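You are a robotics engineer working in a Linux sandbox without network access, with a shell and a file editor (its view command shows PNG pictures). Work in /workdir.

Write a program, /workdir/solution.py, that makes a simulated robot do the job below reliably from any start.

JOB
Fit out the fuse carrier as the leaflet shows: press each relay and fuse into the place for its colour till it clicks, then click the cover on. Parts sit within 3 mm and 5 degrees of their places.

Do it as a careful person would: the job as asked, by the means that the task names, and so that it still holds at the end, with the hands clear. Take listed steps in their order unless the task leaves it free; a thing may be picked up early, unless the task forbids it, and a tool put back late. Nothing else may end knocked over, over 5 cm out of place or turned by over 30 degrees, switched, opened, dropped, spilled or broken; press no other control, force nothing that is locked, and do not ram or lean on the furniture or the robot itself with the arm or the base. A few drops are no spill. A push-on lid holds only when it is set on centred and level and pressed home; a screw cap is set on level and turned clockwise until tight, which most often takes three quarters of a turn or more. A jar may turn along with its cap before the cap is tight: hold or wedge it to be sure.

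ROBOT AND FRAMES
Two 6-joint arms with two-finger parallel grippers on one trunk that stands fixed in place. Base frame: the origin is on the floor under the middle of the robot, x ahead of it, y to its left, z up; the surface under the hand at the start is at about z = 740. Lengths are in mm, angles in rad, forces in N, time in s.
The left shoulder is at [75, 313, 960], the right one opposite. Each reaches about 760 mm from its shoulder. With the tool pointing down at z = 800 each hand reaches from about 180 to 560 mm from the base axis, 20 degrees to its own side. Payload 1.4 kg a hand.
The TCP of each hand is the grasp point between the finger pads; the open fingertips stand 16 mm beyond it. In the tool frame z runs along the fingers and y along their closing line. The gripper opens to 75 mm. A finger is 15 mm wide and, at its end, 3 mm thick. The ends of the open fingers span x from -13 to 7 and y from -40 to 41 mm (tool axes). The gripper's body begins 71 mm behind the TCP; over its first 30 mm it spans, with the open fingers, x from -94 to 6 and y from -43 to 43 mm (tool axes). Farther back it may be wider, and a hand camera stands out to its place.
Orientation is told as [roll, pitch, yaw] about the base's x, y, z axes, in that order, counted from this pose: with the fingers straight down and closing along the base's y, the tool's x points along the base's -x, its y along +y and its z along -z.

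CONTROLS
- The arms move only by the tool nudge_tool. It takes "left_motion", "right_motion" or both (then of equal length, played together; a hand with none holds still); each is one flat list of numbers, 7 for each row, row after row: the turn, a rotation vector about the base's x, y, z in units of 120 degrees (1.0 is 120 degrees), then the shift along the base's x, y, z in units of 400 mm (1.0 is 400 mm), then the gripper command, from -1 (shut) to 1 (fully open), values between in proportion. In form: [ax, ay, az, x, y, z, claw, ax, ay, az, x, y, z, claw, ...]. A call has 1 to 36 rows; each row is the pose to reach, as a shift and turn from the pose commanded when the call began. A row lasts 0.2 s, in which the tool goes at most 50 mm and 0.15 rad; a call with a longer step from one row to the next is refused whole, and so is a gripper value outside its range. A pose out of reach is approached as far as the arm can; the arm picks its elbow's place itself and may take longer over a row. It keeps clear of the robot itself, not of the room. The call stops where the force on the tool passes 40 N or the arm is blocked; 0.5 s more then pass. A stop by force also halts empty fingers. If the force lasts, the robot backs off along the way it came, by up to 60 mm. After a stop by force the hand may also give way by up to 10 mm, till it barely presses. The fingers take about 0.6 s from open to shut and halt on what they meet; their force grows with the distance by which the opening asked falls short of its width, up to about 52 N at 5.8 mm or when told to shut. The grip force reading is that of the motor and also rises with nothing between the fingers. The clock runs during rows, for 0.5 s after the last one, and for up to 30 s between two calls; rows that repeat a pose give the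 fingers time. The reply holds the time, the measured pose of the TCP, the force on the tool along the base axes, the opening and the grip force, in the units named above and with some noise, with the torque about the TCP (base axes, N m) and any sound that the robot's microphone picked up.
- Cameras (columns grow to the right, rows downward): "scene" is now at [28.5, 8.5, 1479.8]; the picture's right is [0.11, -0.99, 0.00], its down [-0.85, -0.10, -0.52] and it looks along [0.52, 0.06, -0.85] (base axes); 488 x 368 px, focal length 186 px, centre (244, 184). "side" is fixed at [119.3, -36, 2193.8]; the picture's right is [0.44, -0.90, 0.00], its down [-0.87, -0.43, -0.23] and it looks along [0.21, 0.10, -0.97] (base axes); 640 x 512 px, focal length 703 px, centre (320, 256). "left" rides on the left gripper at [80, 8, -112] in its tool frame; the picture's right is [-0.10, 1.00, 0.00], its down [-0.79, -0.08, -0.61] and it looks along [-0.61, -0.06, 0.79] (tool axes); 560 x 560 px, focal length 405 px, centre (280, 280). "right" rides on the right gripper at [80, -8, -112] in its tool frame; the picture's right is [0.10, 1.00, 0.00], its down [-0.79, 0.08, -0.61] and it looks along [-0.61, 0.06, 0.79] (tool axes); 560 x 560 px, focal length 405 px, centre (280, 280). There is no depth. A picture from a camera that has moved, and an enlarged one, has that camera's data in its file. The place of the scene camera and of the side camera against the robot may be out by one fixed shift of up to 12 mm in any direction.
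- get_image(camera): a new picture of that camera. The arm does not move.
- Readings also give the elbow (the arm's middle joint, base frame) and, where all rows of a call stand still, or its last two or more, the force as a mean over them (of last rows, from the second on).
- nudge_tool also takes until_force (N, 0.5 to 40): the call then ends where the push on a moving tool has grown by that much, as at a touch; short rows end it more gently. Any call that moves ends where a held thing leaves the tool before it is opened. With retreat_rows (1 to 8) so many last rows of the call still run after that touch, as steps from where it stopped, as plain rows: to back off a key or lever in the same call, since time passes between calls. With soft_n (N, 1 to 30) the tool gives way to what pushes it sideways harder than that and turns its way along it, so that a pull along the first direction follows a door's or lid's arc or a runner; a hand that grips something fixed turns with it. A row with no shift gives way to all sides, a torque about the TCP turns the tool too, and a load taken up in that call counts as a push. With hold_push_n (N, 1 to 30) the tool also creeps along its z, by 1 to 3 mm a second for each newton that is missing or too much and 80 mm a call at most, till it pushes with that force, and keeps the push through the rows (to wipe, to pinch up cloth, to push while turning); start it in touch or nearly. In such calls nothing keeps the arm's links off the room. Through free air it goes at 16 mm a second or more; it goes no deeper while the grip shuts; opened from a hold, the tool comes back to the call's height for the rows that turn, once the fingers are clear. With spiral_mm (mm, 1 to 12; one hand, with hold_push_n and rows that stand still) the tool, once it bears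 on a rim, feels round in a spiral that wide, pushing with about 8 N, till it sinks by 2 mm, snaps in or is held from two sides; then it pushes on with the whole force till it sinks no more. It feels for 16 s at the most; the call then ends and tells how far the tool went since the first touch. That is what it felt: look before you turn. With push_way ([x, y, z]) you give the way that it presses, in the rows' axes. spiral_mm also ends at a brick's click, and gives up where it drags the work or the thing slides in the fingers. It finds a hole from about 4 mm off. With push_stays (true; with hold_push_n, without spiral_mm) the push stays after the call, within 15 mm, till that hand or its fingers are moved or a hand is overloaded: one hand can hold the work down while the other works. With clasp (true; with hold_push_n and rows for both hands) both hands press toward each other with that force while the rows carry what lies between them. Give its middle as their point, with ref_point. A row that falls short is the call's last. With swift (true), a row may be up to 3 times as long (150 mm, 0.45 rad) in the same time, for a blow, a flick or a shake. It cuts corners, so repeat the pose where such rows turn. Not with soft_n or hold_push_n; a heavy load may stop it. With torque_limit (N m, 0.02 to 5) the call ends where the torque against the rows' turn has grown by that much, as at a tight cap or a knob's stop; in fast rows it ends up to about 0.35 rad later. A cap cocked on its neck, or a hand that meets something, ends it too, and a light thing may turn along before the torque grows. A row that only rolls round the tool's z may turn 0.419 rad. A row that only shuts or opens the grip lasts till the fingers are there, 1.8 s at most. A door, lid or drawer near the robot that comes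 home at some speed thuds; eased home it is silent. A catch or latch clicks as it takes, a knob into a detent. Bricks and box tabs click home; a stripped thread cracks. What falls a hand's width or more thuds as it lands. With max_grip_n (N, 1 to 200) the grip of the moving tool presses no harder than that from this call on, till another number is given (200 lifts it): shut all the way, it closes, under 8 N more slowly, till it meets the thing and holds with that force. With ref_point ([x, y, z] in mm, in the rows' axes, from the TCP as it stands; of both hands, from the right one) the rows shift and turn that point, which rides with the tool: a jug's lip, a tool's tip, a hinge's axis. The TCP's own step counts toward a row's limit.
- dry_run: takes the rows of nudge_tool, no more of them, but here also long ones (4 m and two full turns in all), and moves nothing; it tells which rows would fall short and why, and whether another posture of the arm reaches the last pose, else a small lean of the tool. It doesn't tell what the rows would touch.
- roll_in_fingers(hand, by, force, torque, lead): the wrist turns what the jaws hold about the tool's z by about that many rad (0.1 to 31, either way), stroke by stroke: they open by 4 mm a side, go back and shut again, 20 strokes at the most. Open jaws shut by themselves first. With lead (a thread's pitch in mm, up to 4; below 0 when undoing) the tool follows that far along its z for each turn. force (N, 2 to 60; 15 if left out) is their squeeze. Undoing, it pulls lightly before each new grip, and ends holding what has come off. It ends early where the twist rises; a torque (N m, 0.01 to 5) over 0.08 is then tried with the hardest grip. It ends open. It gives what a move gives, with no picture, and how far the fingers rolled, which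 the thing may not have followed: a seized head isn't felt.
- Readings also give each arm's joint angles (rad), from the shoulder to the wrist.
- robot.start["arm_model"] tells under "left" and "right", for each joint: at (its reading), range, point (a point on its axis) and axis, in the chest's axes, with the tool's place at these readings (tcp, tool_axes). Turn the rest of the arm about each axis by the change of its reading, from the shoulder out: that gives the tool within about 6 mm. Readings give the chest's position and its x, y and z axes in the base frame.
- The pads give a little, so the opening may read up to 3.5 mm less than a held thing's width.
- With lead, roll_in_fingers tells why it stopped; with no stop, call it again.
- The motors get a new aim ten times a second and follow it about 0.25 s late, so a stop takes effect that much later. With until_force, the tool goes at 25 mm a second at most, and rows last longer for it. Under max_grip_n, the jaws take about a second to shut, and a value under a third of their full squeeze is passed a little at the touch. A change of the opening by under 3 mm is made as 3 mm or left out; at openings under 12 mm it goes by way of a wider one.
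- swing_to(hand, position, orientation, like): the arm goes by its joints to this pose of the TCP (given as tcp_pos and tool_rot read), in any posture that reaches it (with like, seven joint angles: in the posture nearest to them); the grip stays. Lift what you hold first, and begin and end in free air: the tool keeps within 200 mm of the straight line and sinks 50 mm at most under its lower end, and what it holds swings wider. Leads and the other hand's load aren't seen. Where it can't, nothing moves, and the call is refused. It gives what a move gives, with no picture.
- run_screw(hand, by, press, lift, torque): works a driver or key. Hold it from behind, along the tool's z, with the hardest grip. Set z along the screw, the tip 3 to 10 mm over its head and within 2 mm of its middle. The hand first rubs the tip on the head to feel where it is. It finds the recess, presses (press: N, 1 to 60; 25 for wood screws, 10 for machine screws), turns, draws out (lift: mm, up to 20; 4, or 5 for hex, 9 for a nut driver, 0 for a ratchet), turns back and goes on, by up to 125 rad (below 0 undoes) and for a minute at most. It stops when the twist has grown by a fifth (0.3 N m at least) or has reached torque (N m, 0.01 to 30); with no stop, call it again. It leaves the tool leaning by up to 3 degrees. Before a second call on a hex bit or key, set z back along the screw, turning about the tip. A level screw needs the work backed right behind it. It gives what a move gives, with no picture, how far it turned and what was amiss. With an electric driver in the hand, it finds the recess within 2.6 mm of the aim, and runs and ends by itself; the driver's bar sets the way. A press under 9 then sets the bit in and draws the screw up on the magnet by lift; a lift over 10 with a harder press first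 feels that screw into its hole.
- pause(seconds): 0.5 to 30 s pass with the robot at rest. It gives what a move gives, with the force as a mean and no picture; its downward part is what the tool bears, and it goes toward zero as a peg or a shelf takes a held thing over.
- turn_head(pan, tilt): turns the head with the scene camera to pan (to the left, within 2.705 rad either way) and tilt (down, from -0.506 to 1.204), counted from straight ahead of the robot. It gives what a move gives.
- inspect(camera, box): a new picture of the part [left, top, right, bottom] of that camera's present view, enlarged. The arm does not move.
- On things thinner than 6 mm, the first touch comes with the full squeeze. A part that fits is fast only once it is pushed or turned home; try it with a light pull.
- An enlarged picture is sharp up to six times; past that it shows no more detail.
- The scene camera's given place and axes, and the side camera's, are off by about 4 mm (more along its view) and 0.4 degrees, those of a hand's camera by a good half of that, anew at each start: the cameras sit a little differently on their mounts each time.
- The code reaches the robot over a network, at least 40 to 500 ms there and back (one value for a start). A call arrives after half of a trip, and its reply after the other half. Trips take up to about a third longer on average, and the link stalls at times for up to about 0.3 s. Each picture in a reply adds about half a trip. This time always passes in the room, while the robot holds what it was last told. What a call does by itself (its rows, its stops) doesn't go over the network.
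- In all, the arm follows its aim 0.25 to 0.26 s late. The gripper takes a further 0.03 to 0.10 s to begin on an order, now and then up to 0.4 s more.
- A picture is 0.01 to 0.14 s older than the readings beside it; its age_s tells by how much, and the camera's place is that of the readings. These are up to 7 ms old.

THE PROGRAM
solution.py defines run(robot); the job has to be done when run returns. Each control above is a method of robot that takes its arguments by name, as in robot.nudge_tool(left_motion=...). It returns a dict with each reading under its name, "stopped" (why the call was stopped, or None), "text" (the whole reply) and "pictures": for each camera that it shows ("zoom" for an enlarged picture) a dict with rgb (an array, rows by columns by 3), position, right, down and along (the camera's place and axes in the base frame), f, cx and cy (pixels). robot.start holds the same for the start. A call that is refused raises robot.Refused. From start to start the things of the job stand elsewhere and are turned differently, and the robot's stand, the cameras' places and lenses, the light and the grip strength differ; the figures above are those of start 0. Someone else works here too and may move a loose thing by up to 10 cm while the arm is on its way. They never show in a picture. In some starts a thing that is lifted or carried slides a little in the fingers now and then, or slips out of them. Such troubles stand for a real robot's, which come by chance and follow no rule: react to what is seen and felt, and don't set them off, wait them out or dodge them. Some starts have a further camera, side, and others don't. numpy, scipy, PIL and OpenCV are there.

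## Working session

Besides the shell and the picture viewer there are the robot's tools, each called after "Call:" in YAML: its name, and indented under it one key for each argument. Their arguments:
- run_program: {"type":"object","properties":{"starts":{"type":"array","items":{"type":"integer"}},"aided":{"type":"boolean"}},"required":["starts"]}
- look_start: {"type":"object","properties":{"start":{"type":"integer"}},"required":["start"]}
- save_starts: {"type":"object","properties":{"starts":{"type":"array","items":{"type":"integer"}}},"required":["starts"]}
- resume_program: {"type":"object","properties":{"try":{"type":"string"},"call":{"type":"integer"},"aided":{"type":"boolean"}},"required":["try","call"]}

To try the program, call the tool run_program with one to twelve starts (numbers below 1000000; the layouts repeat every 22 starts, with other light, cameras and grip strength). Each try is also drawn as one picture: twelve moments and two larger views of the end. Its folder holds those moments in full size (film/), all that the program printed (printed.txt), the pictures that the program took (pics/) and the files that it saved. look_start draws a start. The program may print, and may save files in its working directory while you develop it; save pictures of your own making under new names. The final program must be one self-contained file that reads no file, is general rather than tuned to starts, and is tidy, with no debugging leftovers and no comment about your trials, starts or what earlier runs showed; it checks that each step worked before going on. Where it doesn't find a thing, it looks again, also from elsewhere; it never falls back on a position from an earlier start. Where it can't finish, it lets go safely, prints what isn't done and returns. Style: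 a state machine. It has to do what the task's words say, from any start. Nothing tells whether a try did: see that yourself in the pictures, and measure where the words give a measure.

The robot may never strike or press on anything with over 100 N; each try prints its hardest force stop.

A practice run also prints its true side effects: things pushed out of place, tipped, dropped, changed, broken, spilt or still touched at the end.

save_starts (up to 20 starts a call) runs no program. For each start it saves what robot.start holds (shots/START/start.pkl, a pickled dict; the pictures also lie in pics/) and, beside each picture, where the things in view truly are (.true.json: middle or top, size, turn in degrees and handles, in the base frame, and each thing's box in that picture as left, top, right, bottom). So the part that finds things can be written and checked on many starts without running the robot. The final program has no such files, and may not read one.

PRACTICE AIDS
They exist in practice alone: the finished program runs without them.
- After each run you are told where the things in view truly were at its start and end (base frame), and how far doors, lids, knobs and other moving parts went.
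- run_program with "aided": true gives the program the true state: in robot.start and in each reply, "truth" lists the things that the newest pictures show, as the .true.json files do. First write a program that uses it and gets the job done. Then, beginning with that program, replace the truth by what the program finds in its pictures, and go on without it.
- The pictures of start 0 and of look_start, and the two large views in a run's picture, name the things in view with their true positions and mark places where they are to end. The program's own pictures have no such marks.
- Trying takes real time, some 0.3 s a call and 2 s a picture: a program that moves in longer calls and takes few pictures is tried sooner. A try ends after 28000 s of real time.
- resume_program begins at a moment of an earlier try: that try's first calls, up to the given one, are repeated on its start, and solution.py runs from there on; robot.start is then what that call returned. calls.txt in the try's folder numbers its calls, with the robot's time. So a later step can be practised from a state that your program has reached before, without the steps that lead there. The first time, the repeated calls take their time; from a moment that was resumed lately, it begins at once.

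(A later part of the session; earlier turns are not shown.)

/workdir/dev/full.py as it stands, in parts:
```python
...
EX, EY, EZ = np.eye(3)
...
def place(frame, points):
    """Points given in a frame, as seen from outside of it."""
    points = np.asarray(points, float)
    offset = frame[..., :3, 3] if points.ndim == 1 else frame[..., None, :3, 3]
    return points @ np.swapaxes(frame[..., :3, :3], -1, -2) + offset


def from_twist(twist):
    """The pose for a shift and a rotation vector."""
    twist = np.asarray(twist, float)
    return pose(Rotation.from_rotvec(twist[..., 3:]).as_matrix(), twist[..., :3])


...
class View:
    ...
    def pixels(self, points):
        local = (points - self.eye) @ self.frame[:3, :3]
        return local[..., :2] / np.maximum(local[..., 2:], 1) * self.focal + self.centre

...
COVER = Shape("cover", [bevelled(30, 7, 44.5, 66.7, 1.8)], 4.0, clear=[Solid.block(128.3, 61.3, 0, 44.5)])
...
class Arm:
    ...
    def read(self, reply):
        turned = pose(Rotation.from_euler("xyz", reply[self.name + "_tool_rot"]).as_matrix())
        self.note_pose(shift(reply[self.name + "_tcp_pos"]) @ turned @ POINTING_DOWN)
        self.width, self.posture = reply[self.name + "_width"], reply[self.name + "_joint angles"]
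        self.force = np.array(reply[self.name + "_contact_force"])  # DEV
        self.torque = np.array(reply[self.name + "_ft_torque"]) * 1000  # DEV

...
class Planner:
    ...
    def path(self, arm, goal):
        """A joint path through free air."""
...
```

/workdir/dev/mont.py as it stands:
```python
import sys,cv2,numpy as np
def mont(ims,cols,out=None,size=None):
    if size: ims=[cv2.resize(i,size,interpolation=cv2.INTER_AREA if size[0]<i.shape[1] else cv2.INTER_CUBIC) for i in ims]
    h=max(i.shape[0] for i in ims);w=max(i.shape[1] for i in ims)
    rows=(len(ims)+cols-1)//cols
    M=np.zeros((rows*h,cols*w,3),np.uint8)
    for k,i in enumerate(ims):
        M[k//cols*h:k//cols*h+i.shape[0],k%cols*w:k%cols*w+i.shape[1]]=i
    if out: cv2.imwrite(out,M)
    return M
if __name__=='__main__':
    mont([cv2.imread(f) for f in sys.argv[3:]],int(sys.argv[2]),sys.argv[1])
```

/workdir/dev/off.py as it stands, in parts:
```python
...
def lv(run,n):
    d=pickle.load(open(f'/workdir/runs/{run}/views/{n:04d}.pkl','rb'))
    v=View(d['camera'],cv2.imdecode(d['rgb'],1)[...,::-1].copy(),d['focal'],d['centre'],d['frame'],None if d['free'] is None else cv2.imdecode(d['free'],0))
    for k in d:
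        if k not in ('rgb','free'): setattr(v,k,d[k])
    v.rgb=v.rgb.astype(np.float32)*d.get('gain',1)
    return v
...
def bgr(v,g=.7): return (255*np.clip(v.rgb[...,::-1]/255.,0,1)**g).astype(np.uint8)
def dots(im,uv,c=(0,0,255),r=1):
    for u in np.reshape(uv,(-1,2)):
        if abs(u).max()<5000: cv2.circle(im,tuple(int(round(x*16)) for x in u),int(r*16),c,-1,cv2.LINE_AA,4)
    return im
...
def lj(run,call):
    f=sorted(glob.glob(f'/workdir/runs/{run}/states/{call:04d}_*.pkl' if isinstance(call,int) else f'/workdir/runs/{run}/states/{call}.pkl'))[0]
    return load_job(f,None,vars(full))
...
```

Call:
run_program:
  starts: [120,10,32]
  aided: true

```text
start 120: the program ran to its end; ended at 1346 s after 1001 calls; force stops 0; side effects: none; picture: runs/045_start120/film.png
truly, at the start (base frame, mm): blade fuse middle [389.0, 332.0, 744.0], turned -157.0 degrees; blade fuse middle [382.0, 94.0, 744.0], turned -68.0 degrees; blade fuse middle [556.0, 465.0, 744.0], turned -96.0 degrees; blade fuse middle [305.0, 311.0, 744.0], turned -91.0 degrees; blade fuse middle [438.0, -9.0, 744.0], turned 107.0 degrees; blade fuse middle [453.0, 114.0, 744.0], turned 139.0 degrees; blade fuse middle [466.0, 204.0, 744.0], turned -170.0 degrees; blade fuse middle [570.0, 224.0, 750.0], turned 88.0 degrees; relay middle [484.0, 58.0, 754.0], turned -94.0 degrees; relay middle [358.0, -90.0, 752.0], turned -169.0 degrees; relay middle [366.0, -223.0, 752.0], turned 149.0 degrees; relay middle [475.0, -406.0, 752.0], turned 148.0 degrees; fuse cover middle [764.0, -322.0, 773.0], turned 20.0 degrees; fuse rack middle [551.0, 337.0, 750.0], turned -92.0 degrees; relay rack middle [501.0, -232.0, 750.0], turned -92.0 degrees
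truly, at the end (base frame, mm): blade fuse middle [546.0, 165.0, 785.0], turned -91.0 degrees; blade fuse middle [545.0, 137.0, 785.0], turned -91.0 degrees; blade fuse middle [544.0, 109.0, 785.0], turned 88.0 degrees; blade fuse middle [543.0, 81.0, 785.0], turned 88.0 degrees; blade fuse middle [543.0, 53.0, 785.0], turned -92.0 degrees; blade fuse middle [542.0, 25.0, 785.0], turned 88.0 degrees; blade fuse middle [542.0, -3.0, 785.0], turned -92.0 degrees; blade fuse middle [541.0, -31.0, 785.0], turned 89.0 degrees; relay middle [598.0, 149.0, 789.0], turned -91.0 degrees; relay middle [597.0, 93.0, 789.0], turned 88.0 degrees; relay middle [595.0, 38.0, 789.0], turned 89.0 degrees; relay middle [594.0, -18.0, 789.0], turned 88.0 degrees; fuse cover middle [569.0, 66.0, 806.0], turned 89.0 degrees
Done: all relays and fuses and the cover are home.

start 10: the program ran to its end; ended at 1264 s after 907 calls; force stops 0; side effects: none; picture: runs/045_start10/film.png
truly, at the start (base frame, mm): blade fuse middle [389.0, 332.0, 744.0], turned -157.0 degrees; blade fuse middle [382.0, 94.0, 744.0], turned -68.0 degrees; blade fuse middle [556.0, 465.0, 744.0], turned -96.0 degrees; blade fuse middle [305.0, 311.0, 744.0], turned -91.0 degrees; blade fuse middle [438.0, -9.0, 744.0], turned 107.0 degrees; blade fuse middle [453.0, 114.0, 744.0], turned 139.0 degrees; blade fuse middle [466.0, 204.0, 744.0], turned -170.0 degrees; blade fuse middle [570.0, 224.0, 750.0], turned 88.0 degrees; relay middle [484.0, 58.0, 754.0], turned -94.0 degrees; relay middle [358.0, -90.0, 752.0], turned -169.0 degrees; relay middle [366.0, -223.0, 752.0], turned 149.0 degrees; relay middle [475.0, -406.0, 752.0], turned 148.0 degrees; fuse cover middle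 [764.0, -322.0, 773.0], turned 20.0 degrees; relay rack middle [501.0, -232.0, 750.0], turned -91.0 degrees; fuse rack middle [551.0, 337.0, 750.0], turned -91.0 degrees
truly, at the end (base frame, mm): blade fuse middle [546.0, 165.0, 785.0], turned -91.0 degrees; blade fuse middle [545.0, 137.0, 785.0], turned -91.0 degrees; blade fuse middle [544.0, 109.0, 785.0], turned 89.0 degrees; blade fuse middle [544.0, 81.0, 785.0], turned 89.0 degrees; blade fuse middle [543.0, 53.0, 785.0], turned -91.0 degrees; blade fuse middle [542.0, 25.0, 785.0], turned 89.0 degrees; blade fuse middle [541.0, -3.0, 785.0], turned -91.0 degrees; blade fuse middle [540.0, -31.0, 785.0], turned 89.0 degrees; relay middle [598.0, 150.0, 789.0], turned -91.0 degrees; relay middle [597.0, 94.0, 789.0], turned 88.0 degrees; relay middle [594.0, 38.0, 789.0], turned 88.0 degrees; relay middle [593.0, -18.0, 789.0], turned 88.0 degrees; fuse cover middle [569.0, 66.0, 806.0], turned 88.0 degrees
Done: all relays and fuses and the cover are home.

start 32: the program ran to its end; ended at 1307 s after 936 calls; force stops 0; side effects: none; picture: runs/045_start32/film.png
truly, at the start (base frame, mm): blade fuse middle [389.0, 332.0, 744.0], turned -157.0 degrees; blade fuse middle [382.0, 94.0, 744.0], turned -68.0 degrees; blade fuse middle [556.0, 465.0, 744.0], turned -96.0 degrees; blade fuse middle [305.0, 311.0, 744.0], turned -91.0 degrees; blade fuse middle [438.0, -9.0, 744.0], turned 107.0 degrees; blade fuse middle [453.0, 114.0, 744.0], turned 139.0 degrees; blade fuse middle [466.0, 204.0, 744.0], turned -170.0 degrees; blade fuse middle [570.0, 224.0, 750.0], turned 88.0 degrees; relay middle [484.0, 58.0, 754.0], turned -94.0 degrees; relay middle [358.0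, -90.0, 752.0], turned -169.0 degrees; relay middle [366.0, -223.0, 752.0], turned 149.0 degrees; relay middle [475.0, -406.0, 752.0], turned 148.0 degrees; fuse cover middle [764.0, -322.0, 773.0], turned 20.0 degrees; relay rack middle [501.0, -232.0, 750.0], turned -92.0 degrees; fuse rack middle [551.0, 337.0, 750.0], turned -92.0 degrees
truly, at the end (base frame, mm): blade fuse middle [545.0, 165.0, 785.0], turned -92.0 degrees; blade fuse middle [545.0, 137.0, 785.0], turned -92.0 degrees; blade fuse middle [544.0, 109.0, 785.0], turned 88.0 degrees; blade fuse middle [544.0, 81.0, 785.0], turned 88.0 degrees; blade fuse middle [543.0, 53.0, 785.0], turned -92.0 degrees; blade fuse middle [542.0, 25.0, 785.0], turned 88.0 degrees; blade fuse middle [541.0, -3.0, 785.0], turned -92.0 degrees; blade fuse middle [541.0, -31.0, 785.0], turned 88.0 degrees; relay middle [598.0, 149.0, 789.0], turned 89.0 degrees; relay middle [597.0, 94.0, 789.0], turned 88.0 degrees; relay middle [595.0, 38.0, 789.0], turned 88.0 degrees; relay middle [594.0, -18.0, 789.0], turned 88.0 degrees; fuse cover middle [569.0, 66.0, 806.0], turned 89.0 degrees
Done: all relays and fuses and the cover are home.
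```

```bash
cd /workdir && for s in 120 10 32; do echo == $s; awk '/STATE APPROACH cover/{f=1} f' runs/045_start$s/log.txt | grep -v -E "  found|  no |  path|  carrier|  examined|settle" | cut -c1-170 | head -48; done
```

```text
== 120
c844 v185 885s STATE APPROACH cover t=1129
c844 v185 885s   reach right dark [ 762.21 -325.24 795.71] 26.00 [-54.]
c847 v186 890s   seen 0.76 0.91 0.56 [ 1.68 -1.59 2.28 -0.17 -0.04 0.29] 2.03
c847 v186 890s STATE GRASP cover t=1140
c852 v186 893s   at grasp [ 1.58 -3.65 -1.52 -0.04 -0.48 -0.21] [0.4 0.1 1.7] -1.09
c854 v186 897s   lifted 0.00 [-6.6 -3.82 28.34] [-2. 0.3 -2.1]
c854 v186 897s STATE DECIDE cover t=1151
c855 v187 897s   hold right 13.60 0.45 0.90 0.24 [ 2.61 0.07 -8.6 0.25 9.83 -0.2 ]
c855 v187 897s   held [1] [-64.26] [1.] [ 1.75 -0.33 51.14] inf
c855 v187 897s STATE PUT_DOWN cover t=1151
c855 v187 898s   put down -0.26 0.35 1.51
c855 v187 898s   put down -0.21 0.33 1.53
c855 v187 898s   put down -0.15 0.41 0.53
c859 v187 910s   laid [ 3.84 6.64 10.29 1.62 -0.53 0.01] [384. 78. 740.11]
c861 v187 912s STATE APPROACH cover t=1168
c861 v187 912s   reach left dark [384. 78. 795.71] 72.00 [-30.]
c866 v188 918s   seen 0.72 0.98 0.55 [ 4.3 4.13 -1.49 -0.08 0.05 0.05] -1.73
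c866 v188 918s STATE GRASP cover t=1178
c868 v188 920s   at grasp [-1.31 0.25 -1.51 0.21 0.14 -0.1 ] [-0.6 0.9 0. ] -0.66
c870 v188 922s   lifted 0.00 [-3.71 1.8 31.86] [ 0.7 0.9 -2.7]
c870 v188 923s STATE DECIDE cover t=1187
c871 v189 923s   hold left 59.60 0.75 0.97 0.35 [-0.66 -0.34 -0.38 0.46 -0.03 0.26]
c871 v189 923s   held [0] [-29.84] [0.89] [ 0.13 -1.3 48.21] 1.11
c871 v189 923s STATE SET_IN cover t=1187
c875 v190 928s   hold left 59.60 0.83 0.96 0.35 [ 0.11 -0.17 0.06 0.2 -0.02 0.23]
c877 v192 930s   head sees cover 0.83 0.49 [-6.12 0.42 4.86 0.12 0.86 0.5 ] [-0.87 -7.47 18.49 -0.01 -0.03 -3.14]
c881 v192 937s   landed -4.70 [-0.52 -0.63 12.7 ] [-1.4 0.1 2.2]
c883 v193 940s   hold left 59.60 0.62 0.93 0.37 [ 3.29 0.01 0.17 -0.76 0. 0.23]
c885 v195 942s   head sees cover 0.82 0.49 [ 1.45 -0.24 1.98 -0.61 0.25 -0.16] [ 0.23 -3.77 12.18 0.01 0.02 3.14]
c889 v195 949s   landed -4.83 [-1.64 -0.01 12.83] [ 0.3 -1.1 3.5]
c891 v196 951s   hold left 59.60 0.68 0.91 0.36 [ 1.05 0.39 0.6 0. -0.01 -0.12]
c893 v198 953s   head sees cover 0.82 0.49 [-0.44 -0.43 1.82 0.11 0.19 -0.18] [-0.22 -3.83 12.45 0.01 0.02 3.14]
c897 v198 960s   landed -5.39 [-1.18 0.06 13.39] [-1.7 -0.1 1.8]
c899 v199 962s   hold left 59.60 0.58 0.93 0.37 [ 3.37 0.29 0.21 -0.3 -0.02 0.38]
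c901 v201 964s   head sees cover 0.80 0.48 [ 1.88 -0.16 2.94 -0.32 0.18 0.24] [ 0.06 -1.89 13.24 0.01 0.02 3.14]
c904 v201 970s   landed -6.50 [ 0.83 0.79 14.5 ] [-1.6 -0.2 2.2]
c906 v202 972s   hold left 59.60 0.51 0.95 0.37 [ 3.55 -0.11 0.32 -0.01 -0.01 0.06]
c908 v204 974s   head sees cover 0.79 0.48 [ 1.95 -0.51 2.98 0.09 0.4 0.06] [ 0.2 -3.81 15.5 0.01 0.02 3.14]
c912 v204 981s   landed -7.32 [-2.25 -0.46 15.32] [-0.5 -0.3 2.3]
c914 v205 983s   hold left 59.60 0.52 0.90 0.37 [ 3.26 0.07 0.15 0.26 0.02 -0.21]
c916 v207 986s   head sees cover 0.77 0.48 [ 4.68 0.4 -0.64 0.22 -0.06 -0.02] [-0.55 0.93 8.39 0. 0.02 3.14]
c920 v207 992s   landed -4.90 [-0.29 1.41 12.9 ] [-0.7 0. 2.2]
c921 v207 994s STATE PUT_DOWN cover t=1251
c921 v207 995s   put down -0.14 0.56 0.93
c925 v207 1000s   laid [-2.05 0.54 4.81 0.13 0.35 0.01] [384. -10. 740.11]
c927 v207 1002s STATE CHECK cover t=1261
c930 v208 1005s   sits cover False 0.41 0.58 1.00 [-0. 0. -3.39 -1.28 0.76 -0.89]
c930 v208 1005s STATE CHOOSE cover t=1267
== 10
c860 v188 932s STATE APPROACH cover t=1174
c860 v188 932s   reach right dark [ 762.08 -326.63 795.5 ] 26.00 [-54.]
c863 v189 936s   seen 0.74 0.73 0.55 [ 2.34 -2.5 0.98 -0.42 0.04 -0.26] 0.14
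c863 v189 936s   reach right dark [ 764.43 -329.25 795.5 ] 26.00 [-60.]
c866 v190 938s   seen 0.66 0.78 0.54 [-2.71 0.14 2.31 -0.15 0.02 0.36] 1.98
c866 v190 938s STATE GRASP cover t=1188
c871 v190 941s   at grasp [-0.5 -1.82 -0.3 -0.28 -0.5 0.01] [-2.3 -0.3 0.9] 0.78
c873 v190 944s   lifted 0.00 [-4.9 0.86 28.15] [ 1.9 0.3 -2. ]
c873 v190 944s STATE DECIDE cover t=1199
c874 v191 944s   hold right 13.60 0.72 0.92 0.47 [ 0.15 -0.27 0.09 0.09 0.03 -0.47]
c874 v191 944s   held [1] [-60.4] [0.96] [-11.85 -0.11 52.54] inf
c874 v191 944s STATE PUT_DOWN cover t=1199
c874 v191 945s   put down -0.33 0.34 0.55
c878 v191 953s   laid [ 2.23 0.51 0.79 0.28 -0.25 -0.21] [362. 12. 739.9]
c880 v191 954s STATE APPROACH cover t=1212
c880 v191 954s   reach left dark [362. 12. 795.5] 72.00 [-30.]
c885 v192 961s   seen 0.74 0.90 0.54 [ 2.55 0.08 -1.14 -0.26 0. 0.13] -1.80
c885 v192 961s STATE GRASP cover t=1224
c887 v192 962s   at grasp [-0.84 0.34 -0.34 0.21 0.03 0.11] [-0.7 0.6 0.5] 0.04
c889 v192 965s   lifted 0.00 [-3.55 1.67 31.69] [-0.7 -1. -2.3]
c889 v192 965s STATE DECIDE cover t=1233
c890 v193 966s   hold left 59.60 0.69 0.97 0.38 [-0.8 -0.28 -0.46 -0.11 -0.01 0.18]
c890 v193 966s   held [0] [-30.03] [0.88] [ 0.44 -1.89 49.27] 1.10
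c890 v193 966s STATE SET_IN cover t=1233
c894 v194 971s   hold left 59.60 0.82 0.97 0.38 [ 0.22 -0.29 0.12 0.53 -0.01 0.35]
c896 v196 973s   head sees cover 0.79 0.50 [-3.04 0.89 1.13 -0.15 0.66 0.53] [-1.29 -3.32 15.97 0.01 -0.02 -3.14]
c900 v196 979s   landed 4.55 [-1.21 0.88 3.45] [-0.9 0.7 -1.6]
c901 v196 981s   borne 5.32 [-1.14 -0.18 2.68] [ 2.1 -0.7 0.7]
c901 v196 981s STATE PRESS cover t=1249
c902 v196 986s   TEXT heard: snap
c902 v196 986s   push 22.00 1 [-0.82 0.1 1.01 -0.13 0.75 -0.01] [-3.7 1.8 0.4]
c904 v196 988s STATE CHECK cover t=1258
c907 v197 991s   sits cover True 0.86 0.98 1.00 [-0.02 -0.01 -0.7 0.06 -0.6 -0.03]
c907 v197 991s STATE CHOOSE cover t=1264
c907 v197 991s STATE FINISH cover t=1264
== 32
c882 v194 964s STATE APPROACH cover t=1212
c882 v194 964s   reach right dark [ 763.13 -322.44 795.76] 26.00 [-54.]
c885 v195 968s   seen 0.63 0.90 0.56 [ 4.59 -1.19 1.53 -0.13 -0.17 -0.46] 1.10
c885 v195 968s   reach right dark [ 767.78 -323.73 795.76] 26.00 [-60.]
c888 v196 969s   seen 0.43 0.92 0.61 [10.94 2.8 1.57 0.03 -0.02 -1.96] 1.50
c888 v196 969s   reach right dark [ 778.98 -321.7 795.76] 26.00 [-60.]
c891 v197 971s   seen 0.61 0.88 0.53 [-13.78 -3.87 2.45 -0.3 -0.06 2.69] 2.04
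c891 v197 971s STATE GRASP cover t=1228
c897 v197 975s   at grasp [ 0.71 -3.02 0.02 0.04 -0.04 -0.22] [-3. 0.7 0.5] 0.33
c899 v197 978s   lifted 0.00 [-6.07 -0.6 26.68] [-0.1 0.3 -2. ]
c899 v197 978s STATE DECIDE cover t=1241
c900 v198 979s   hold right 13.60 0.71 0.94 0.48 [-0.08 -0.14 -0.05 0.09 -0.04 -0.34]
c900 v198 979s   held [1] [-60.01] [0.89] [-14.59 -0.17 54.53] inf
c900 v198 979s STATE PUT_DOWN cover t=1241
c900 v198 979s   put down -0.32 0.34 1.55
c900 v198 979s   put down -0.25 0.38 1.49
c900 v198 979s   put down -0.17 0.39 0.53
c904 v198 988s   laid [ 0.7 0.23 0.14 0.24 -0.01 0.1 ] [406. 78. 740.16]
c906 v198 990s STATE APPROACH cover t=1254
c906 v198 990s   reach left dark [406. 78. 795.76] 72.00 [-30.]
c911 v199 995s   seen 0.76 0.97 0.54 [ 1.42 -3.09 -1.24 0. -0.13 0.2 ] -1.39
c911 v199 995s STATE GRASP cover t=1265
c916 v199 999s   at grasp [-0.67 0.31 0.49 0.23 -0.11 0. ] [-1.2 -0.3 0.7] 0.77
c918 v199 1001s   lifted 0.00 [-3.65 1.4 31.74] [-1.9 0.6 -2.4]
c918 v199 1001s STATE DECIDE cover t=1276
c919 v200 1002s   hold left 59.60 0.81 0.98 0.43 [ 0. -0.35 0. 0.47 -0.02 0.03]
c919 v200 1002s   held [0] [-30.08] [0.85] [ 0. -2.37 50.91] 1.16
c919 v200 1002s STATE SET_IN cover t=1276
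c923 v201 1007s   hold left 59.60 0.80 0.98 0.42 [ 0.13 -0.09 0.08 0.17 0.01 0.27]
c925 v203 1010s   head sees cover 0.84 0.50 [-3.7 0.15 0.83 0.17 -0.3 0.32] [-0.19 -2.58 20.75 -0. 0.02 -3.14]
c929 v203 1016s   landed 0.94 [ 0.14 -0.73 7.06] [-0.6 -0.1 -2.2]
c930 v203 1018s   borne 5.18 [-0.64 0.54 2.82] [-1.5 -0.1 -0.7]
c930 v203 1018s STATE PRESS cover t=1293
c931 v203 1023s   TEXT heard: snap
c931 v203 1023s   push 22.00 1 [-2.06 -0.07 0.38 0.17 0.53 0.06] [-3.1 1.6 -1.8]
c933 v203 1025s STATE CHECK cover t=1301
c936 v204 1028s   sits cover True 0.87 0.98 1.00 [-0.02 -0.01 -0.66 0.13 -0.62 0.17]
c936 v204 1028s STATE CHOOSE cover t=1307
c936 v204 1028s STATE FINISH cover t=1307
```

```bash
cd /workdir && dev/lg 045_start120 930 1100 | grep -v settle; cd dev && cat > z5.py <<'E'
from off import *
run='045_start120'; ims=[]
for n in range(186,209):
    v=lv(run,n); t=[x for x in v.truth if 'cover' in x['name']]
    a=[(k,a) for k,a in v.arms.items() if a['hold'] is not None]
    if a:
        fr=a[0][1]['tool']@a[0][1]['hold']; print(n,v.call,v.camera,[(x['centre'],x['yaw'],x.get('tilt')) for x in t],place(fr,np.array([0,0,33.3])),np.degrees(np.arccos(fr[2,2])).round(1))
v=lv(run,187); j0=lj(run,'0854_DECIDE'); j1=lj(run,'0855_PUT_DOWN')
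for j in (j0,j1):
    a=j.holder; fr=v.arms[a.name]['tool']@a.hold
    ims.append(dots(bgr(v),v.pixels(place(fr,COVER.points)),(255,0,255),.8))
v=lv('043_start110',241); j0=lj('043_start110','1081_DECIDE'); j1=lj('043_start110','1082_PUT_DOWN')
for j in (j0,j1):
    a=j.holder; fr=v.arms[a.name]['tool']@a.hold
    ims.append(dots(bgr(v),v.pixels(place(fr,COVER.points)),(255,0,255),.8))
cv2.imwrite('/tmp/a.png',np.vstack([np.hstack(ims[:2]),np.hstack(ims[2:])]))
E
python z5.py
```

```text
c930 v208 1005s   sits cover False 0.41 0.58 1.00 [-0. 0. -3.39 -1.28 0.76 -0.89]
c930 v208 1005s STATE CHOOSE cover t=1267
c946 v210 1012s STATE APPROACH cover t=1267
c946 v210 1012s   reach right dark [384. -10. 795.71] 72.00 [-48.]
c949 v211 1017s   seen 0.74 0.72 0.52 [ 5.06 0.07 -0.61 -0.08 -0.03 -0.34] -0.81
c949 v211 1017s STATE GRASP cover t=1276
c951 v211 1018s   at grasp [-0.52 -0.22 -1.09 0.13 -0.01 0.13] [-0.1 -1. 1.1] -0.37
c953 v211 1021s   lifted 0.00 [-4.06 -1.95 31.3 ] [ 0. 0.5 -3.5]
c953 v211 1021s STATE DECIDE cover t=1285
c954 v212 1022s   hold right 59.60 0.77 0.97 0.41 [ 0.54 0.32 0.31 -0.17 -0. 0.08]
c954 v212 1022s   held [0] [-47.98] [0.88] [-0.17 -4.11 51.11] 1.72
c954 v212 1022s STATE SET_IN cover t=1285
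c955 v212 1023s   stopped right stopped in row 5 (right hand): the held thing left the tool; the commanded pose is now the measured one
c955 v212 1023s SETBACK stopped in row 5 (right hand): the held thing left the tool; the commanded pose is now the measured one
c955 v212 1023s STATE RECOVER cover t=1287
c956 v212 1024s STATE CHECK cover t=1288
c959 v213 1027s   sits cover False 0.42 0.58 1.00 [-0. 0.01 -3.49 -1.28 0.82 -0.89]
c959 v213 1027s STATE CHOOSE cover t=1294
c975 v215 1035s STATE APPROACH cover t=1294
c975 v215 1035s   reach right dark [384.57 -13.69 795.71] 72.00 [-48.]
c978 v216 1039s   seen 0.75 0.81 0.52 [ 2.03 0.37 -0.9 -0.08 -0.05 -0.43] -1.12
c978 v216 1039s STATE GRASP cover t=1304
c981 v216 1042s   at grasp [-1.3 0.19 0.01 -0.19 -0.1 -0.24] [-1.5 -1.7 -0.6] 0.99
c983 v216 1045s   lifted 0.00 [-4.39 -2.11 30.79] [ 0.7 0.1 -2.6]
c983 v216 1045s STATE DECIDE cover t=1313
c984 v217 1045s   hold right 59.60 0.78 0.93 0.41 [-0.59 0.39 -0.34 -0.18 -0.02 0.12]
c984 v217 1045s   held [0] [-48.11] [0.86] [-0.2 -3.04 50.96] 1.72
c984 v217 1045s STATE SET_IN cover t=1313
c988 v218 1050s   hold right 59.60 0.80 0.92 0.41 [-0. 0.11 -0. -0.09 -0. -0.22]
c990 v220 1052s   head sees cover 0.88 0.32 [-1.41 0.39 -2.38 -0.46 -1.1 0.08] [ 1.72 -3.94 11.52 0.03 0.02 -3.14]
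c994 v220 1058s   landed 3.02 [-0.05 -0.96 4.98] [-1. -1.3 -0.5]
c995 v220 1061s   borne 4.65 [ 0.1 -0.1 3.35] [ 2.9 3.5 -3. ]
c995 v220 1061s STATE PRESS cover t=1330
c996 v220 1066s   TEXT heard: snap
c996 v220 1066s   push 22.00 1 [-0.31 -1.56 -1.73 -0.46 -0.26 -0.28] [-3.5 -3.7 -2.9]
c998 v220 1068s STATE CHECK cover t=1339
c1001 v221 1071s   sits cover True 0.80 0.97 1.00 [-0.01 0. -0.82 -0.05 -0.44 0.06]
c1001 v221 1071s STATE CHOOSE cover t=1346
c1001 v221 1071s STATE FINISH cover t=1346
187 855 right [([756.0, -316.0, 797.0], 20.0, 1)] [ 757.49 -330.73  801.22] 1.1
189 871 left [([384.0, 86.0, 805.0], 91.0, 1)] [384.17  84.44 803.33] 0.7
190 875 left [([567.0, 67.0, 828.0], 89.0, 0)] [567.87  64.58 827.16] 0.2
191 876 left [([567.0, 67.0, 828.0], 89.0, 0)] [567.79  64.44 827.05] 0.1
192 877 scene [([567.0, 67.0, 828.0], 89.0, 0)] [567.79  64.44 827.05] 0.1
193 883 left [([571.0, 66.0, 820.0], 88.0, 0)] [566.85  63.81 825.74] 0.3
194 884 left [([571.0, 66.0, 820.0], 88.0, 0)] [564.06  63.45 823.6 ] 1.0
195 885 scene [([571.0, 66.0, 820.0], 88.0, 0)] [564.06  63.45 823.6 ] 1.0
196 891 left [([572.0, 66.0, 820.0], 88.0, 0)] [566.57  64.08 825.1 ] 0.5
197 892 left [([572.0, 66.0, 820.0], 88.0, 0)] [565.98  64.52 824.04] 0.5
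198 893 scene [([572.0, 66.0, 820.0], 88.0, 0)] [565.98  64.52 824.04] 0.5
199 899 left [([574.0, 66.0, 819.0], 88.0, 0)] [568.47  63.54 825.61] 0.7
200 900 left [([574.0, 66.0, 819.0], 88.0, 0)] [565.66  63.64 823.72] 0.9
201 901 scene [([574.0, 66.0, 819.0], 88.0, 0)] [565.66  63.64 823.72] 0.9
202 906 left [([573.0, 65.0, 821.0], 88.0, 0)] [566.41  64.24 828.12] 0.4
203 907 left [([573.0, 65.0, 821.0], 88.0, 0)] [563.55  64.18 825.94] 0.4
204 908 scene [([573.0, 65.0, 821.0], 88.0, 0)] [563.55  64.18 825.94] 0.4
205 914 left [([576.0, 66.0, 816.0], 88.0, 0)] [568.54  63.67 824.24] 0.9
206 915 left [([576.0, 66.0, 816.0], 88.0, 0)] [565.83  64.   822.44] 0.8
207 916 scene [([576.0, 66.0, 816.0], 88.0, 0)] [565.83  64.   822.44] 0.8
```

View /tmp/a.png

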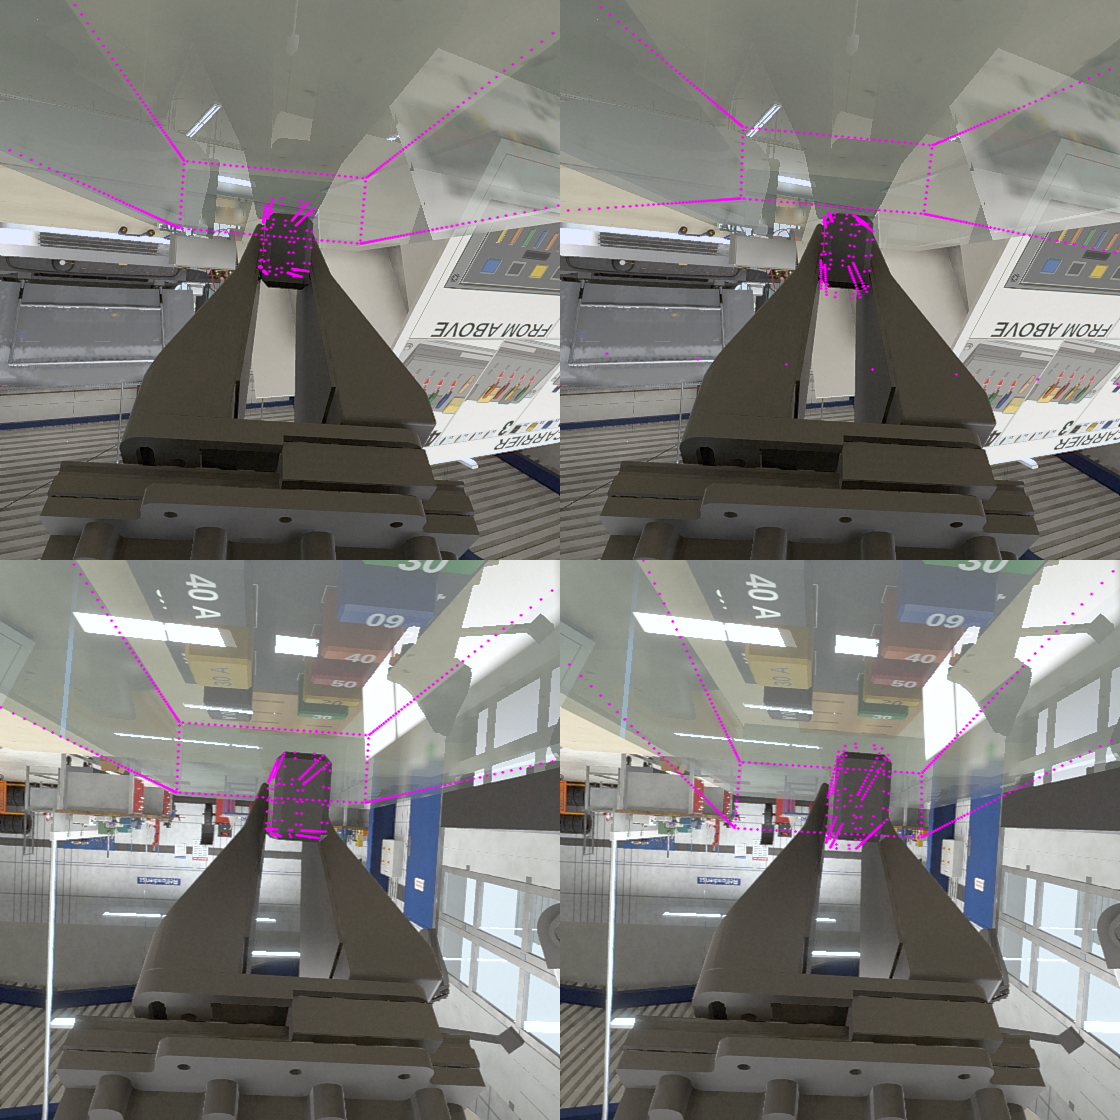

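```bash
cd /workdir/dev && cat > z6.py <<'E'
from off import *
import os,re
def vec(s): return [np.array([float(x) for x in m.split()]) for m in re.findall(r'\[([^\]]*)\]',s)]
E=[]
for d in sorted(glob.glob('/workdir/runs/02[4-9]*')+glob.glob('/workdir/runs/0[34]*')):
    run=os.path.basename(d)
    if not os.path.exists(d+'/log.txt'): continue
    L=open(d+'/log.txt').read().split('\n')
    ends=[l for l in L if 'sits cover True' in l]
    if not ends: continue
    try: seat=[x for x in lv(run,int(ends[-1].split()[1][1:])).truth if 'cover' in x['name']][0]
    except Exception: continue
    k=0
    for i,l in enumerate(L):
        if 'STATE SET_IN cover' in l: k=0; st=f"{int(l.split()[0][1:]):04d}_SET_IN"
        if '  held ' in l: held=l
        if 'head sees cover' in l:
            n=int(l.split()[1][1:]); v=lv(run,n); t=[x for x in v.truth if 'cover' in x['name']][0]
            job=lj(run,st); C=job.scene.carrier
            off,tw=vec(l); tr=np.array(t['centre'])-seat['centre']
            F=from_twist(tw); head=C[:3,:3]@(tw[:3]+8*EZ)
            print(run,k,' '.join(held.split()[4:6]),'truth',tr,t.get('tilt'),'head err',(head-tr).round(1),'prior err',(head-off[:3]-tr).round(1),'rot',off[3:].round(1))
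            E.append((run,st,n,k,tr,t,seat)); k+=1
pickle.dump(E,open('/tmp/cov.pkl','wb'))
E
python z6.py
```

```text
028_start11 0 [1] [-24.13] truth [ 1.  4. 21.] 3 head err [-1.8  1.9  0.8] prior err [-1.6  2.5  0.8] rot [-0.  -0.   0.1]
028_start12 0 [1] [-36.22] truth [ 0. -1. 22.] 0 head err [-0.1 -0.1  0.3] prior err [ 0.1 -1.   0.3] rot [ 0.  -0.  -0.2]
028_start13 0 [1] [6.16] truth [-1. -2. 16.] 3 head err [-1.1 -0.6 -0.8] prior err [ 0.2  1.4 -0.8] rot [0.  0.  0.9]
028_start13 1 [1] [6.16] truth [0. 4. 3.] 2 head err [-6.4 -2.  -4.5] prior err [-2.5 -4.2 -4.5] rot [ 0.   0.  -0.2]
028_start13 0 [1] [-6.35] truth [ 1.  1. 23.] 0 head err [-1.4 -0.2  0.2] prior err [-0.5 -0.3  0.2] rot [-0.  -0.   0.1]
028_start4 0 [0] [-30.7] truth [-1.  2. 21.] 1 head err [-0.3  0.5 -0.8] prior err [-0.3 -2.3 -0.8] rot [0.  0.  0.3]
028_start7 0 [0] [-24.04] truth [-3. -2. 19.] 2 head err [-2.2 -0.   1.4] prior err [2.  1.  1.4] rot [-0.   0.  -0.4]
029_start15 0 [1] [-6.38] truth [ 1.  2. 23.] 0 head err [-0.6 -0.7  0.7] prior err [-0.1 -0.2 -0.3] rot [-0.3 -0.7  0.1]
029_start16 0 [0] [-54.] truth [-7.  0. 19.] 1 head err [ 0.6 -0.  -1.5] prior err [ 3.9 -0.2  1.7] rot [-0.6 -1.4 -2.4]
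029_start17 0 [1] [-11.98] truth [ 1.  0. 24.] 1 head err [-0.2  0.2 -0.6] prior err [-0.7 -0.6 -0.4] rot [ 0.4 -1.1  0.2]
029_start18 0 [0] [-36.08] truth [-3.  0. 20.] 1 head err [-0.1 -0.3 -2.5] prior err [ 2.2 -2.6 -0.4] rot [ 0.2 -1.4  0.5]
029_start19 0 [1] [-48.08] truth [ 1. -6. 16.] 1 head err [-1.  -1.2  1.6] prior err [-1.1  2.4  5.4] rot [-0.9 -0.7 -0.3]
029_start19 1 [1] [-48.08] truth [-1.  0. 17.] 1 head err [-2.7 -1.4  2.2] prior err [-0.9 -0.9  1.3] rot [ 0.1 -0.6 -0.4]
029_start19 2 [1] [-48.08] truth [ 1.  1. 18.] 1 head err [-1.3 -1.2  1.3] prior err [-1.2 -0.7  1.6] rot [-0.4 -0.1 -0.1]
029_start20 0 [0] [-42.15] truth [-4.  1. 22.] 0 head err [-1.5 -0.  -1.6] prior err [ 2.3 -1.1  0.2] rot [ 1.4 -0.4  0.2]
030_start2 0 [1] [0.18] truth [-1. -3. 21.] 4 head err [ 1.9  0.3 -2. ] prior err [-0.1  1.   0.8] rot [-1.7 -2.   0.1]
030_start21 0 [0] [-53.64] truth [-3.  1. 16.] 1 head err [-1.2  0.2  0.3] prior err [-0.5 -0.7  3.5] rot [-0.4 -1.2 -0.7]
030_start25 0 [1] [-53.57] truth [ 3. -6. 22.] 0 head err [-0.7  0.2  0.6] prior err [ 0.3 -2.   1.1] rot [-0.1 -0.7 -0.3]
030_start25 1 [1] [-53.57] truth [ 3. -2. 21.] 2 head err [-6.1  3.   4.4] prior err [-5.3  8.1  2.2] rot [-0.1  0.8 -0. ]
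030_start25 2 [1] [-53.57] truth [ 3. -5. 14.] 1 head err [-5.1 -5.3  5.6] prior err [-1.3 -8.   1.1] rot [ 0.2 -0.1  0.4]
030_start25 3 [1] [-53.57] truth [ 2.  6. 11.] 1 head err [-7.6 -4.1  8.3] prior err [-4.7 -8.8  6.3] rot [-0.6  0.7 -0.2]
030_start25 4 [1] [-53.57] truth [ 4.  2. 10.] 1 head err [-6.2  2.2  3.8] prior err [-9.   5.2  5. ] rot [ 0.4 -0.4 -0.2]
030_start25 5 [1] [-53.57] truth [ 3.  0. 15.] 1 head err [-1.5 -0.4  0.3] prior err [-6.3  2.8  4.3] rot [-0.8 -1.1  0.1]
030_start27 0 [0] [-24.] truth [-3.  1. 24.] 0 head err [-1.9  1.  -0.9] prior err [ 1.1  0.5 -0.9] rot [ 1.3  0.1 -0.7]
030_start28 0 [0] [-30.5] truth [-5.  1. 19.] 0 head err [-2.2  0.3  1.2] prior err [-0.6  0.4  0.6] rot [-0.6 -1.3 -0.2]
030_start28 1 [0] [-30.5] truth [ 2. -1. 21.] 1 head err [-2.4  0.5  0.2] prior err [-2.8  0.1 -0.1] rot [0.5 0.1 0.3]
030_start36 0 [1] [-12.05] truth [ 0.  0. 23.] 0 head err [-0.3  0.2 -0.9] prior err [-1.1  0.7 -0.5] rot [-0.3 -1.1 -0.2]
031_start31 0 [1] [-30.08] truth [-1. -2. 22.] 1 head err [-0.8  0.2  0.3] prior err [-0.7  1.3  0.6] rot [-0.3 -1.  -0. ]
032_start27 0 [0] [-24.12] truth [-4.  2. 23.] 0 head err [-1.3 -0.2  0.5] prior err [ 2.8 -2.2 -0.2] rot [ 0.1 -0.4 -0.7]
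032_start33 0 [0] [-53.87] truth [-3. -1. 21.] 0 head err [-1.7 -0.6  0.8] prior err [0.9 0.5 1.3] rot [-0.9 -1.1  0.3]
032_start33 1 [0] [-53.87] truth [-1.  0. 18.] 2 head err [-2.5  0.6  0.6] prior err [-2.4 -0.8  0.7] rot [-0.5 -0.2  0.3]
032_start5 0 [0] [-23.94] truth [-3.  2. 22.] 0 head err [-2.3  0.7  0.2] prior err [ 1.6 -0.4 -0.6] rot [ 1.  -1.2  0.1]
032_start8 0 [1] [-36.22] truth [ 0. -6. 21.] 0 head err [-1.   0.3  0.1] prior err [-0.4  3.5  0.1] rot [ 0.1 -0.7 -0.1]
033_start24 0 [1] [0.24] truth [ 0. -1. 23.] 4 head err [-0.7 -2.7  1.8] prior err [ 0.3  0.5 -1. ] rot [-3.  -1.6 -0.6]
033_start24 1 [1] [0.24] truth [ 1.  1. 17.] 2 head err [-0.9 -1.   0.7] prior err [-0.9 -0.7  1.7] rot [-0.8  0.2 -0.1]
033_start26 0 [0] [-30.01] truth [-1.  3. 23.] 0 head err [-1.4 -1.3  0.8] prior err [-0.  -2.9 -0.4] rot [-0.6 -1.2 -0.2]
035_start22 0 [1] [-5.8] truth [ 1.  1. 23.] 0 head err [-1.7 -0.7  0.3] prior err [-0.9 -0.9 -0.6] rot [ 0.3 -0.6  0. ]
035_start29 0 [1] [-29.96] truth [-1.  4. 21.] 4 head err [ 0.8  1.5 -2.4] prior err [ 1.7 -4.7  0.1] rot [ 1.5 -0.5  0.7]
035_start30 0 [1] [-36.04] truth [ 0. -6. 20.] 1 head err [-1.2  0.3  0.9] prior err [-0.5  5.1  1.3] rot [-0.2 -0.7 -0.3]
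035_start32 0 [0] [-29.94] truth [-1.  1. 26.] 0 head err [ 0.9 -0.4 -1.2] prior err [ 1.1 -1.5  0.1] rot [ 0.6 -1.3  0.5]
035_start34 0 [1] [-24.29] truth [-2.  0. 20.] 0 head err [-0.6  0.1  1.5] prior err [-0.  -1.   0.4] rot [ 0.1 -0.2 -0.1]
035_start34 1 [1] [-24.29] truth [ 0. -2. 18.] 1 head err [-1.7  0.9  1.1] prior err [-1.4  0.4  0.3] rot [-0.3 -0.4 -0.2]
035_start35 0 [0] [-54.08] truth [-5. -3. 18.] 1 head err [-3.1 -1.   3.5] prior err [2.2 0.3 1.1] rot [-0.6 -1.  -0.5]
035_start35 1 [0] [-54.08] truth [ 0. -1. 16.] 2 head err [-2.7 -0.7  0.8] prior err [-5.  -1.1  1.1] rot [-0.4  0.3  0.2]
037_start104 0 [0] [-54.09] truth [-4.  0. 19.] 0 head err [-0.6 -0.  -1.1] prior err [ 2.1 -2.   1.5] rot [-0.4 -1.2  1.1]
043_start110 0 [1] [-54.07] truth [  5. -18.  25.] 0 head err [-5.4 11.6  3.2] prior err [-4.7 17.6  1.6] rot [-0.3 -1.  -0.4]
043_start110 1 [1] [-54.07] truth [  5. -14.  13.] 1 head err [-5.7 11.9  1.2] prior err [-6.7 12.1  2.5] rot [ 0.6 -0.2  0.1]
043_start110 2 [1] [-54.07] truth [  5. -13.  15.] 2 head err [-5.6  9.6 -1.2] prior err [-6.8 11.6  1.4] rot [0.9 0.2 0.3]
043_start110 3 [1] [-54.07] truth [ 3. -9. 19.] 2 head err [-2.4  9.2 -1.6] prior err [-5.8 10.9  1.5] rot [-0.9 -0.3  0.2]
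043_start110 4 [1] [-54.07] truth [ 2. -7.  4.] 2 head err [-1.9  6.8 -0.5] prior err [-1.8 10.2  0.2] rot [ 0.8 -0.8 -0.5]
043_start110 0 [1] [-6.19] truth [ 1.  0. 22.] 0 head err [-0.6 -0.1  0.5] prior err [-0.7 -0.9  0.1] rot [ 0.1 -1.  -0. ]
043_start208 0 [1] [-54.39] truth [-4.  2. 13.] 1 head err [  0.2 -15.7   8.7] prior err [  0.9 -23.5   7.5] rot [ 3.  -2.8  1.1]
043_start208 1 [1] [-54.39] truth [ 1. -3.  9.] 3 head err [-6.7 -0.6  5.4] prior err [-2.1  3.1  9.7] rot [ 0.4  2.6 -0.9]
043_start208 2 [1] [-54.39] truth [ 5. -3. 11.] 1 head err [-1.8 -0.6  1. ] prior err [-5.4 -0.2  2.3] rot [0.4 0.  0.6]
043_start235 0 [1] [-6.02] truth [ 0.  2. 22.] 0 head err [-0.9 -0.4  0.8] prior err [-0.8 -0.9 -0. ] rot [ 0.4 -0.9  0.2]
043_start242 0 [1] [-5.95] truth [ 0.  2. 21.] 0 head err [-2.3 -0.3  1.8] prior err [-1.  -0.4 -0.3] rot [-0.1 -0.5 -0. ]
043_start248 0 [0] [-30.35] truth [-3.  1. 22.] 0 head err [-3.2  1.7 -2.9] prior err [ 1.3 -0.4 -1.2] rot [ 0.4  1.4 -0.4]
043_start287 0 [1] [-35.98] truth [ 0. -3. 23.] 0 head err [-0.5 -0.   0.2] prior err [-0.6  0.7 -0.6] rot [ 0.3 -1.2  0.6]
045_start10 0 [0] [-30.03] truth [-1.  2. 23.] 0 head err [-2.3 -0.6  1. ] prior err [ 0.8 -1.5 -0.2] rot [-0.2  0.7  0.5]
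045_start120 0 [0] [-29.84] truth [-2.  1. 22.] 0 head err [-5.4  0.1  4.5] prior err [ 0.7 -0.3 -0.4] rot [0.1 0.9 0.5]
045_start120 1 [0] [-29.84] truth [ 2.  0. 14.] 0 head err [-5.8 -0.1  6.2] prior err [-7.2  0.1  4.2] rot [-0.6  0.2 -0.2]
045_start120 2 [0] [-29.84] truth [ 3.  0. 14.] 0 head err [-6.8  0.3  6.4] prior err [-6.4  0.8  4.6] rot [ 0.1  0.2 -0.2]
045_start120 3 [0] [-29.84] truth [ 5.  0. 13.] 0 head err [-6.9 -0.   8.2] prior err [-8.8  0.2  5.3] rot [-0.3  0.2  0.2]
045_start120 4 [0] [-29.84] truth [ 4. -1. 15.] 0 head err [-7.8  0.9  8.5] prior err [-9.8  1.4  5.5] rot [0.1 0.4 0.1]
045_start120 5 [0] [-29.84] truth [ 7.  0. 10.] 0 head err [-6.1  0.5  6.4] prior err [-10.7   0.1   7. ] rot [ 0.2 -0.1 -0. ]
045_start120 0 [0] [-48.11] truth [-4. -1. 20.] 1 head err [ 0.  -0.6 -0.5] prior err [ 1.4 -1.   1.9] rot [-0.5 -1.1  0.1]
045_start32 0 [0] [-30.08] truth [-1.  0. 28.] 0 head err [-1.6  0.3  0.8] prior err [ 2.1  0.1 -0.1] rot [ 0.2 -0.3  0.3]
```

```bash
cd /workdir && grep -n -A32 "^def fit_pose" src/c_vision.py; grep -n -A10 "^def spread_of" src/*.py; grep -n -B1 -A14 "^class Matches" src/*.py; for f in runs/0[234]*/log.txt; do awk -v f=$f '/STATE APPROACH cover/{c=1} c && / hold /{print f, $0}' $f; done | sed 's/[][]/ /g' | awk '$15>3 || $15<-3 || $8<0.5' | cut -c6-150
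```

```text
102:def fit_pose(frame, matches, tolerance, expected, spread):
103-    """Robustly fit a pose to matches, held near an expected pose by a 6 x 6 spread."""
104-    hold = np.linalg.inv(spread)
105-    weights = np.concatenate([m.weights for m in matches])
106-    for _ in range(3):
107-        frames = moved(frame, np.vstack([np.zeros(6), np.diag(PROBE)]))
108-        misses = np.hstack([m.misses(frames) for m in matches]) / tolerance
109-        trust = np.sqrt(weights) / (1 + misses[0] ** 2)
110-        errors = np.hstack([misses * trust, offset_between(expected, frames) @ hold.T])
111-        slopes = (errors[1:] - errors[0]).T
112-        frame = moved(frame, -np.linalg.lstsq(slopes, errors[0], rcond=None)[0] * PROBE)
113-    return frame
114-
115-
116-def spread_of(shifts, turns, axes=np.eye(4)):
117-    """How far a pose may be off along and about the axes of a frame."""
118-    out = np.zeros((6, 6))
119-    out[:3, :3], out[3:, 3:] = axes[:3, :3] * shifts, axes[:3, :3] * turns
120-    return out
121-
122-
123-def find_fingertips(pictures, view, mount, width):
124-    """The point midway between the open fingertips, in the hand camera's frame."""
125-    light = np.percentile([p.mean(-1) for p in pictures], 80, axis=0).astype(np.float32)
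126-    model = View(view.camera, view.rgb, view.focal, view.centre, mount)
127-    tips = FINGER_CORNER + np.outer((-1, 1), EY) * (width / 2 + 1.5)
128-    rays = []
129-    for pixel in model.pixels(tips):
130-        columns, rows = np.meshgrid(np.arange(-32, 32, 0.25), np.arange(-30, 40, 0.25))
131-        spots = pixel + np.stack([columns, rows], -1)
132-        patch = sample(light, spots)
133-        labels = cv2.connectedComponents((patch < np.percentile(patch, [5, 70]).mean()).astype(np.uint8))[1]
134-        finger = labels == np.bincount(labels[-1], minlength=2)[1:].argmax() + 1
src/c_vision.py:116:def spread_of(shifts, turns, axes=np.eye(4)):
src/c_vision.py-117-    """How far a pose may be off along and about the axes of a frame."""
src/c_vision.py-118-    out = np.zeros((6, 6))
src/c_vision.py-119-    out[:3, :3], out[3:, 3:] = axes[:3, :3] * shifts, axes[:3, :3] * turns
src/c_vision.py-120-    return out
src/c_vision.py-121-
src/c_vision.py-122-
src/c_vision.py-123-def find_fingertips(pictures, view, mount, width):
src/c_vision.py-124-    """The point midway between the open fingertips, in the hand camera's frame."""
src/c_vision.py-125-    light = np.percentile([p.mean(-1) for p in pictures], 80, axis=0).astype(np.float32)
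src/c_vision.py-126-    model = View(view.camera, view.rgb, view.focal, view.centre, mount)
src/c_vision.py-84-@dataclass
src/c_vision.py:85:class Matches:
src/c_vision.py-86-    """Model points, each with the line in a picture on which it was found."""
src/c_vision.py-87-    view: View
src/c_vision.py-88-    points: np.ndarray
src/c_vision.py-89-    pixels: np.ndarray
src/c_vision.py-90-    normals: np.ndarray
src/c_vision.py-91-    weights: np.ndarray
src/c_vision.py-92-    worth: np.ndarray = None   # the weights that perfect edges would have
src/c_vision.py-93-
src/c_vision.py-94-    def misses(self, frames):
src/c_vision.py-95-        gaps = ((self.view.pixels(place(frames, self.points)) - self.pixels) * self.normals).sum(-1)
src/c_vision.py-96-        return gaps / self.view.scale(frames.reshape(-1, 4, 4)[0, :3, 3])
src/c_vision.py-97-
src/c_vision.py-98-
src/c_vision.py-99-PROBE = np.array([0.05, 0.05, 0.05, 1e-3, 1e-3, 1e-3])
025_start5/log.txt c1190 v293 1482s   hold right 60.20 0.49 0.92 0.39   2.55 -0.03 -0.26 0.31 -0.01 -0.09 
025_start5/log.txt c1199 v296 1496s   hold right 59.80 0.45 0.97 0.38   0.28 -0.39 6.17 0.15 0.02 -0.15 
029_start19/log.txt c995 v223 1244s   hold right 13.60 0.30 0.78 0.40   3.29 0.09 0.17 -0.06 0. 0.  
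030_start21/log.txt c915 v210 1141s   hold right 59.60 0.40 0.84 0.42   3.5 -0.08 0.29 0.07 0. -0.13 
033_start24/log.txt c1634 v345 1693s   hold left 13.70 0.45 0.95 0.43  0.69 0.45 0.4 0.04 0.01 0.43 
035_start29/log.txt c1172 v261 1391s   hold left 13.60 0.48 0.98 0.40  -2.31 0.05 0.4 -0.21 0. 0.32 
035_start29/log.txt c1176 v262 1398s   hold left 13.60 0.76 0.97 0.41  -0.79 0.52 1.28 -0.67 3.48 -0.03 
043_start110/log.txt c1078 v238 1379s   hold right 13.60 0.49 0.91 0.41  -3.01 0.39 -0.01 0.1 0.02 0.39 
043_start110/log.txt c1082 v241 1385s   hold right 13.60 0.48 0.80 0.38  -8.75 0.25 8.47 0.12 -9.68 -0.04 
043_start208/log.txt c947 v205 1119s   hold right 13.30 0.56 0.77 0.23   14.85 -0.11 -17.32 -0.1 21.8 0.04 
043_start208/log.txt c955 v208 1133s   hold right 13.30 0.45 0.66 0.36   0.1 -0.19 0.06 -0.16 -0. 0.16 
043_start208/log.txt c963 v211 1144s   hold right 13.30 0.39 0.53 0.35   3.13 -0.24 0.08 0.02 0.01 0.09 
045_start120/log.txt c855 v187 897s   hold right 13.60 0.45 0.90 0.24   2.61 0.07 -8.6 0.25 9.83 -0.2  
```

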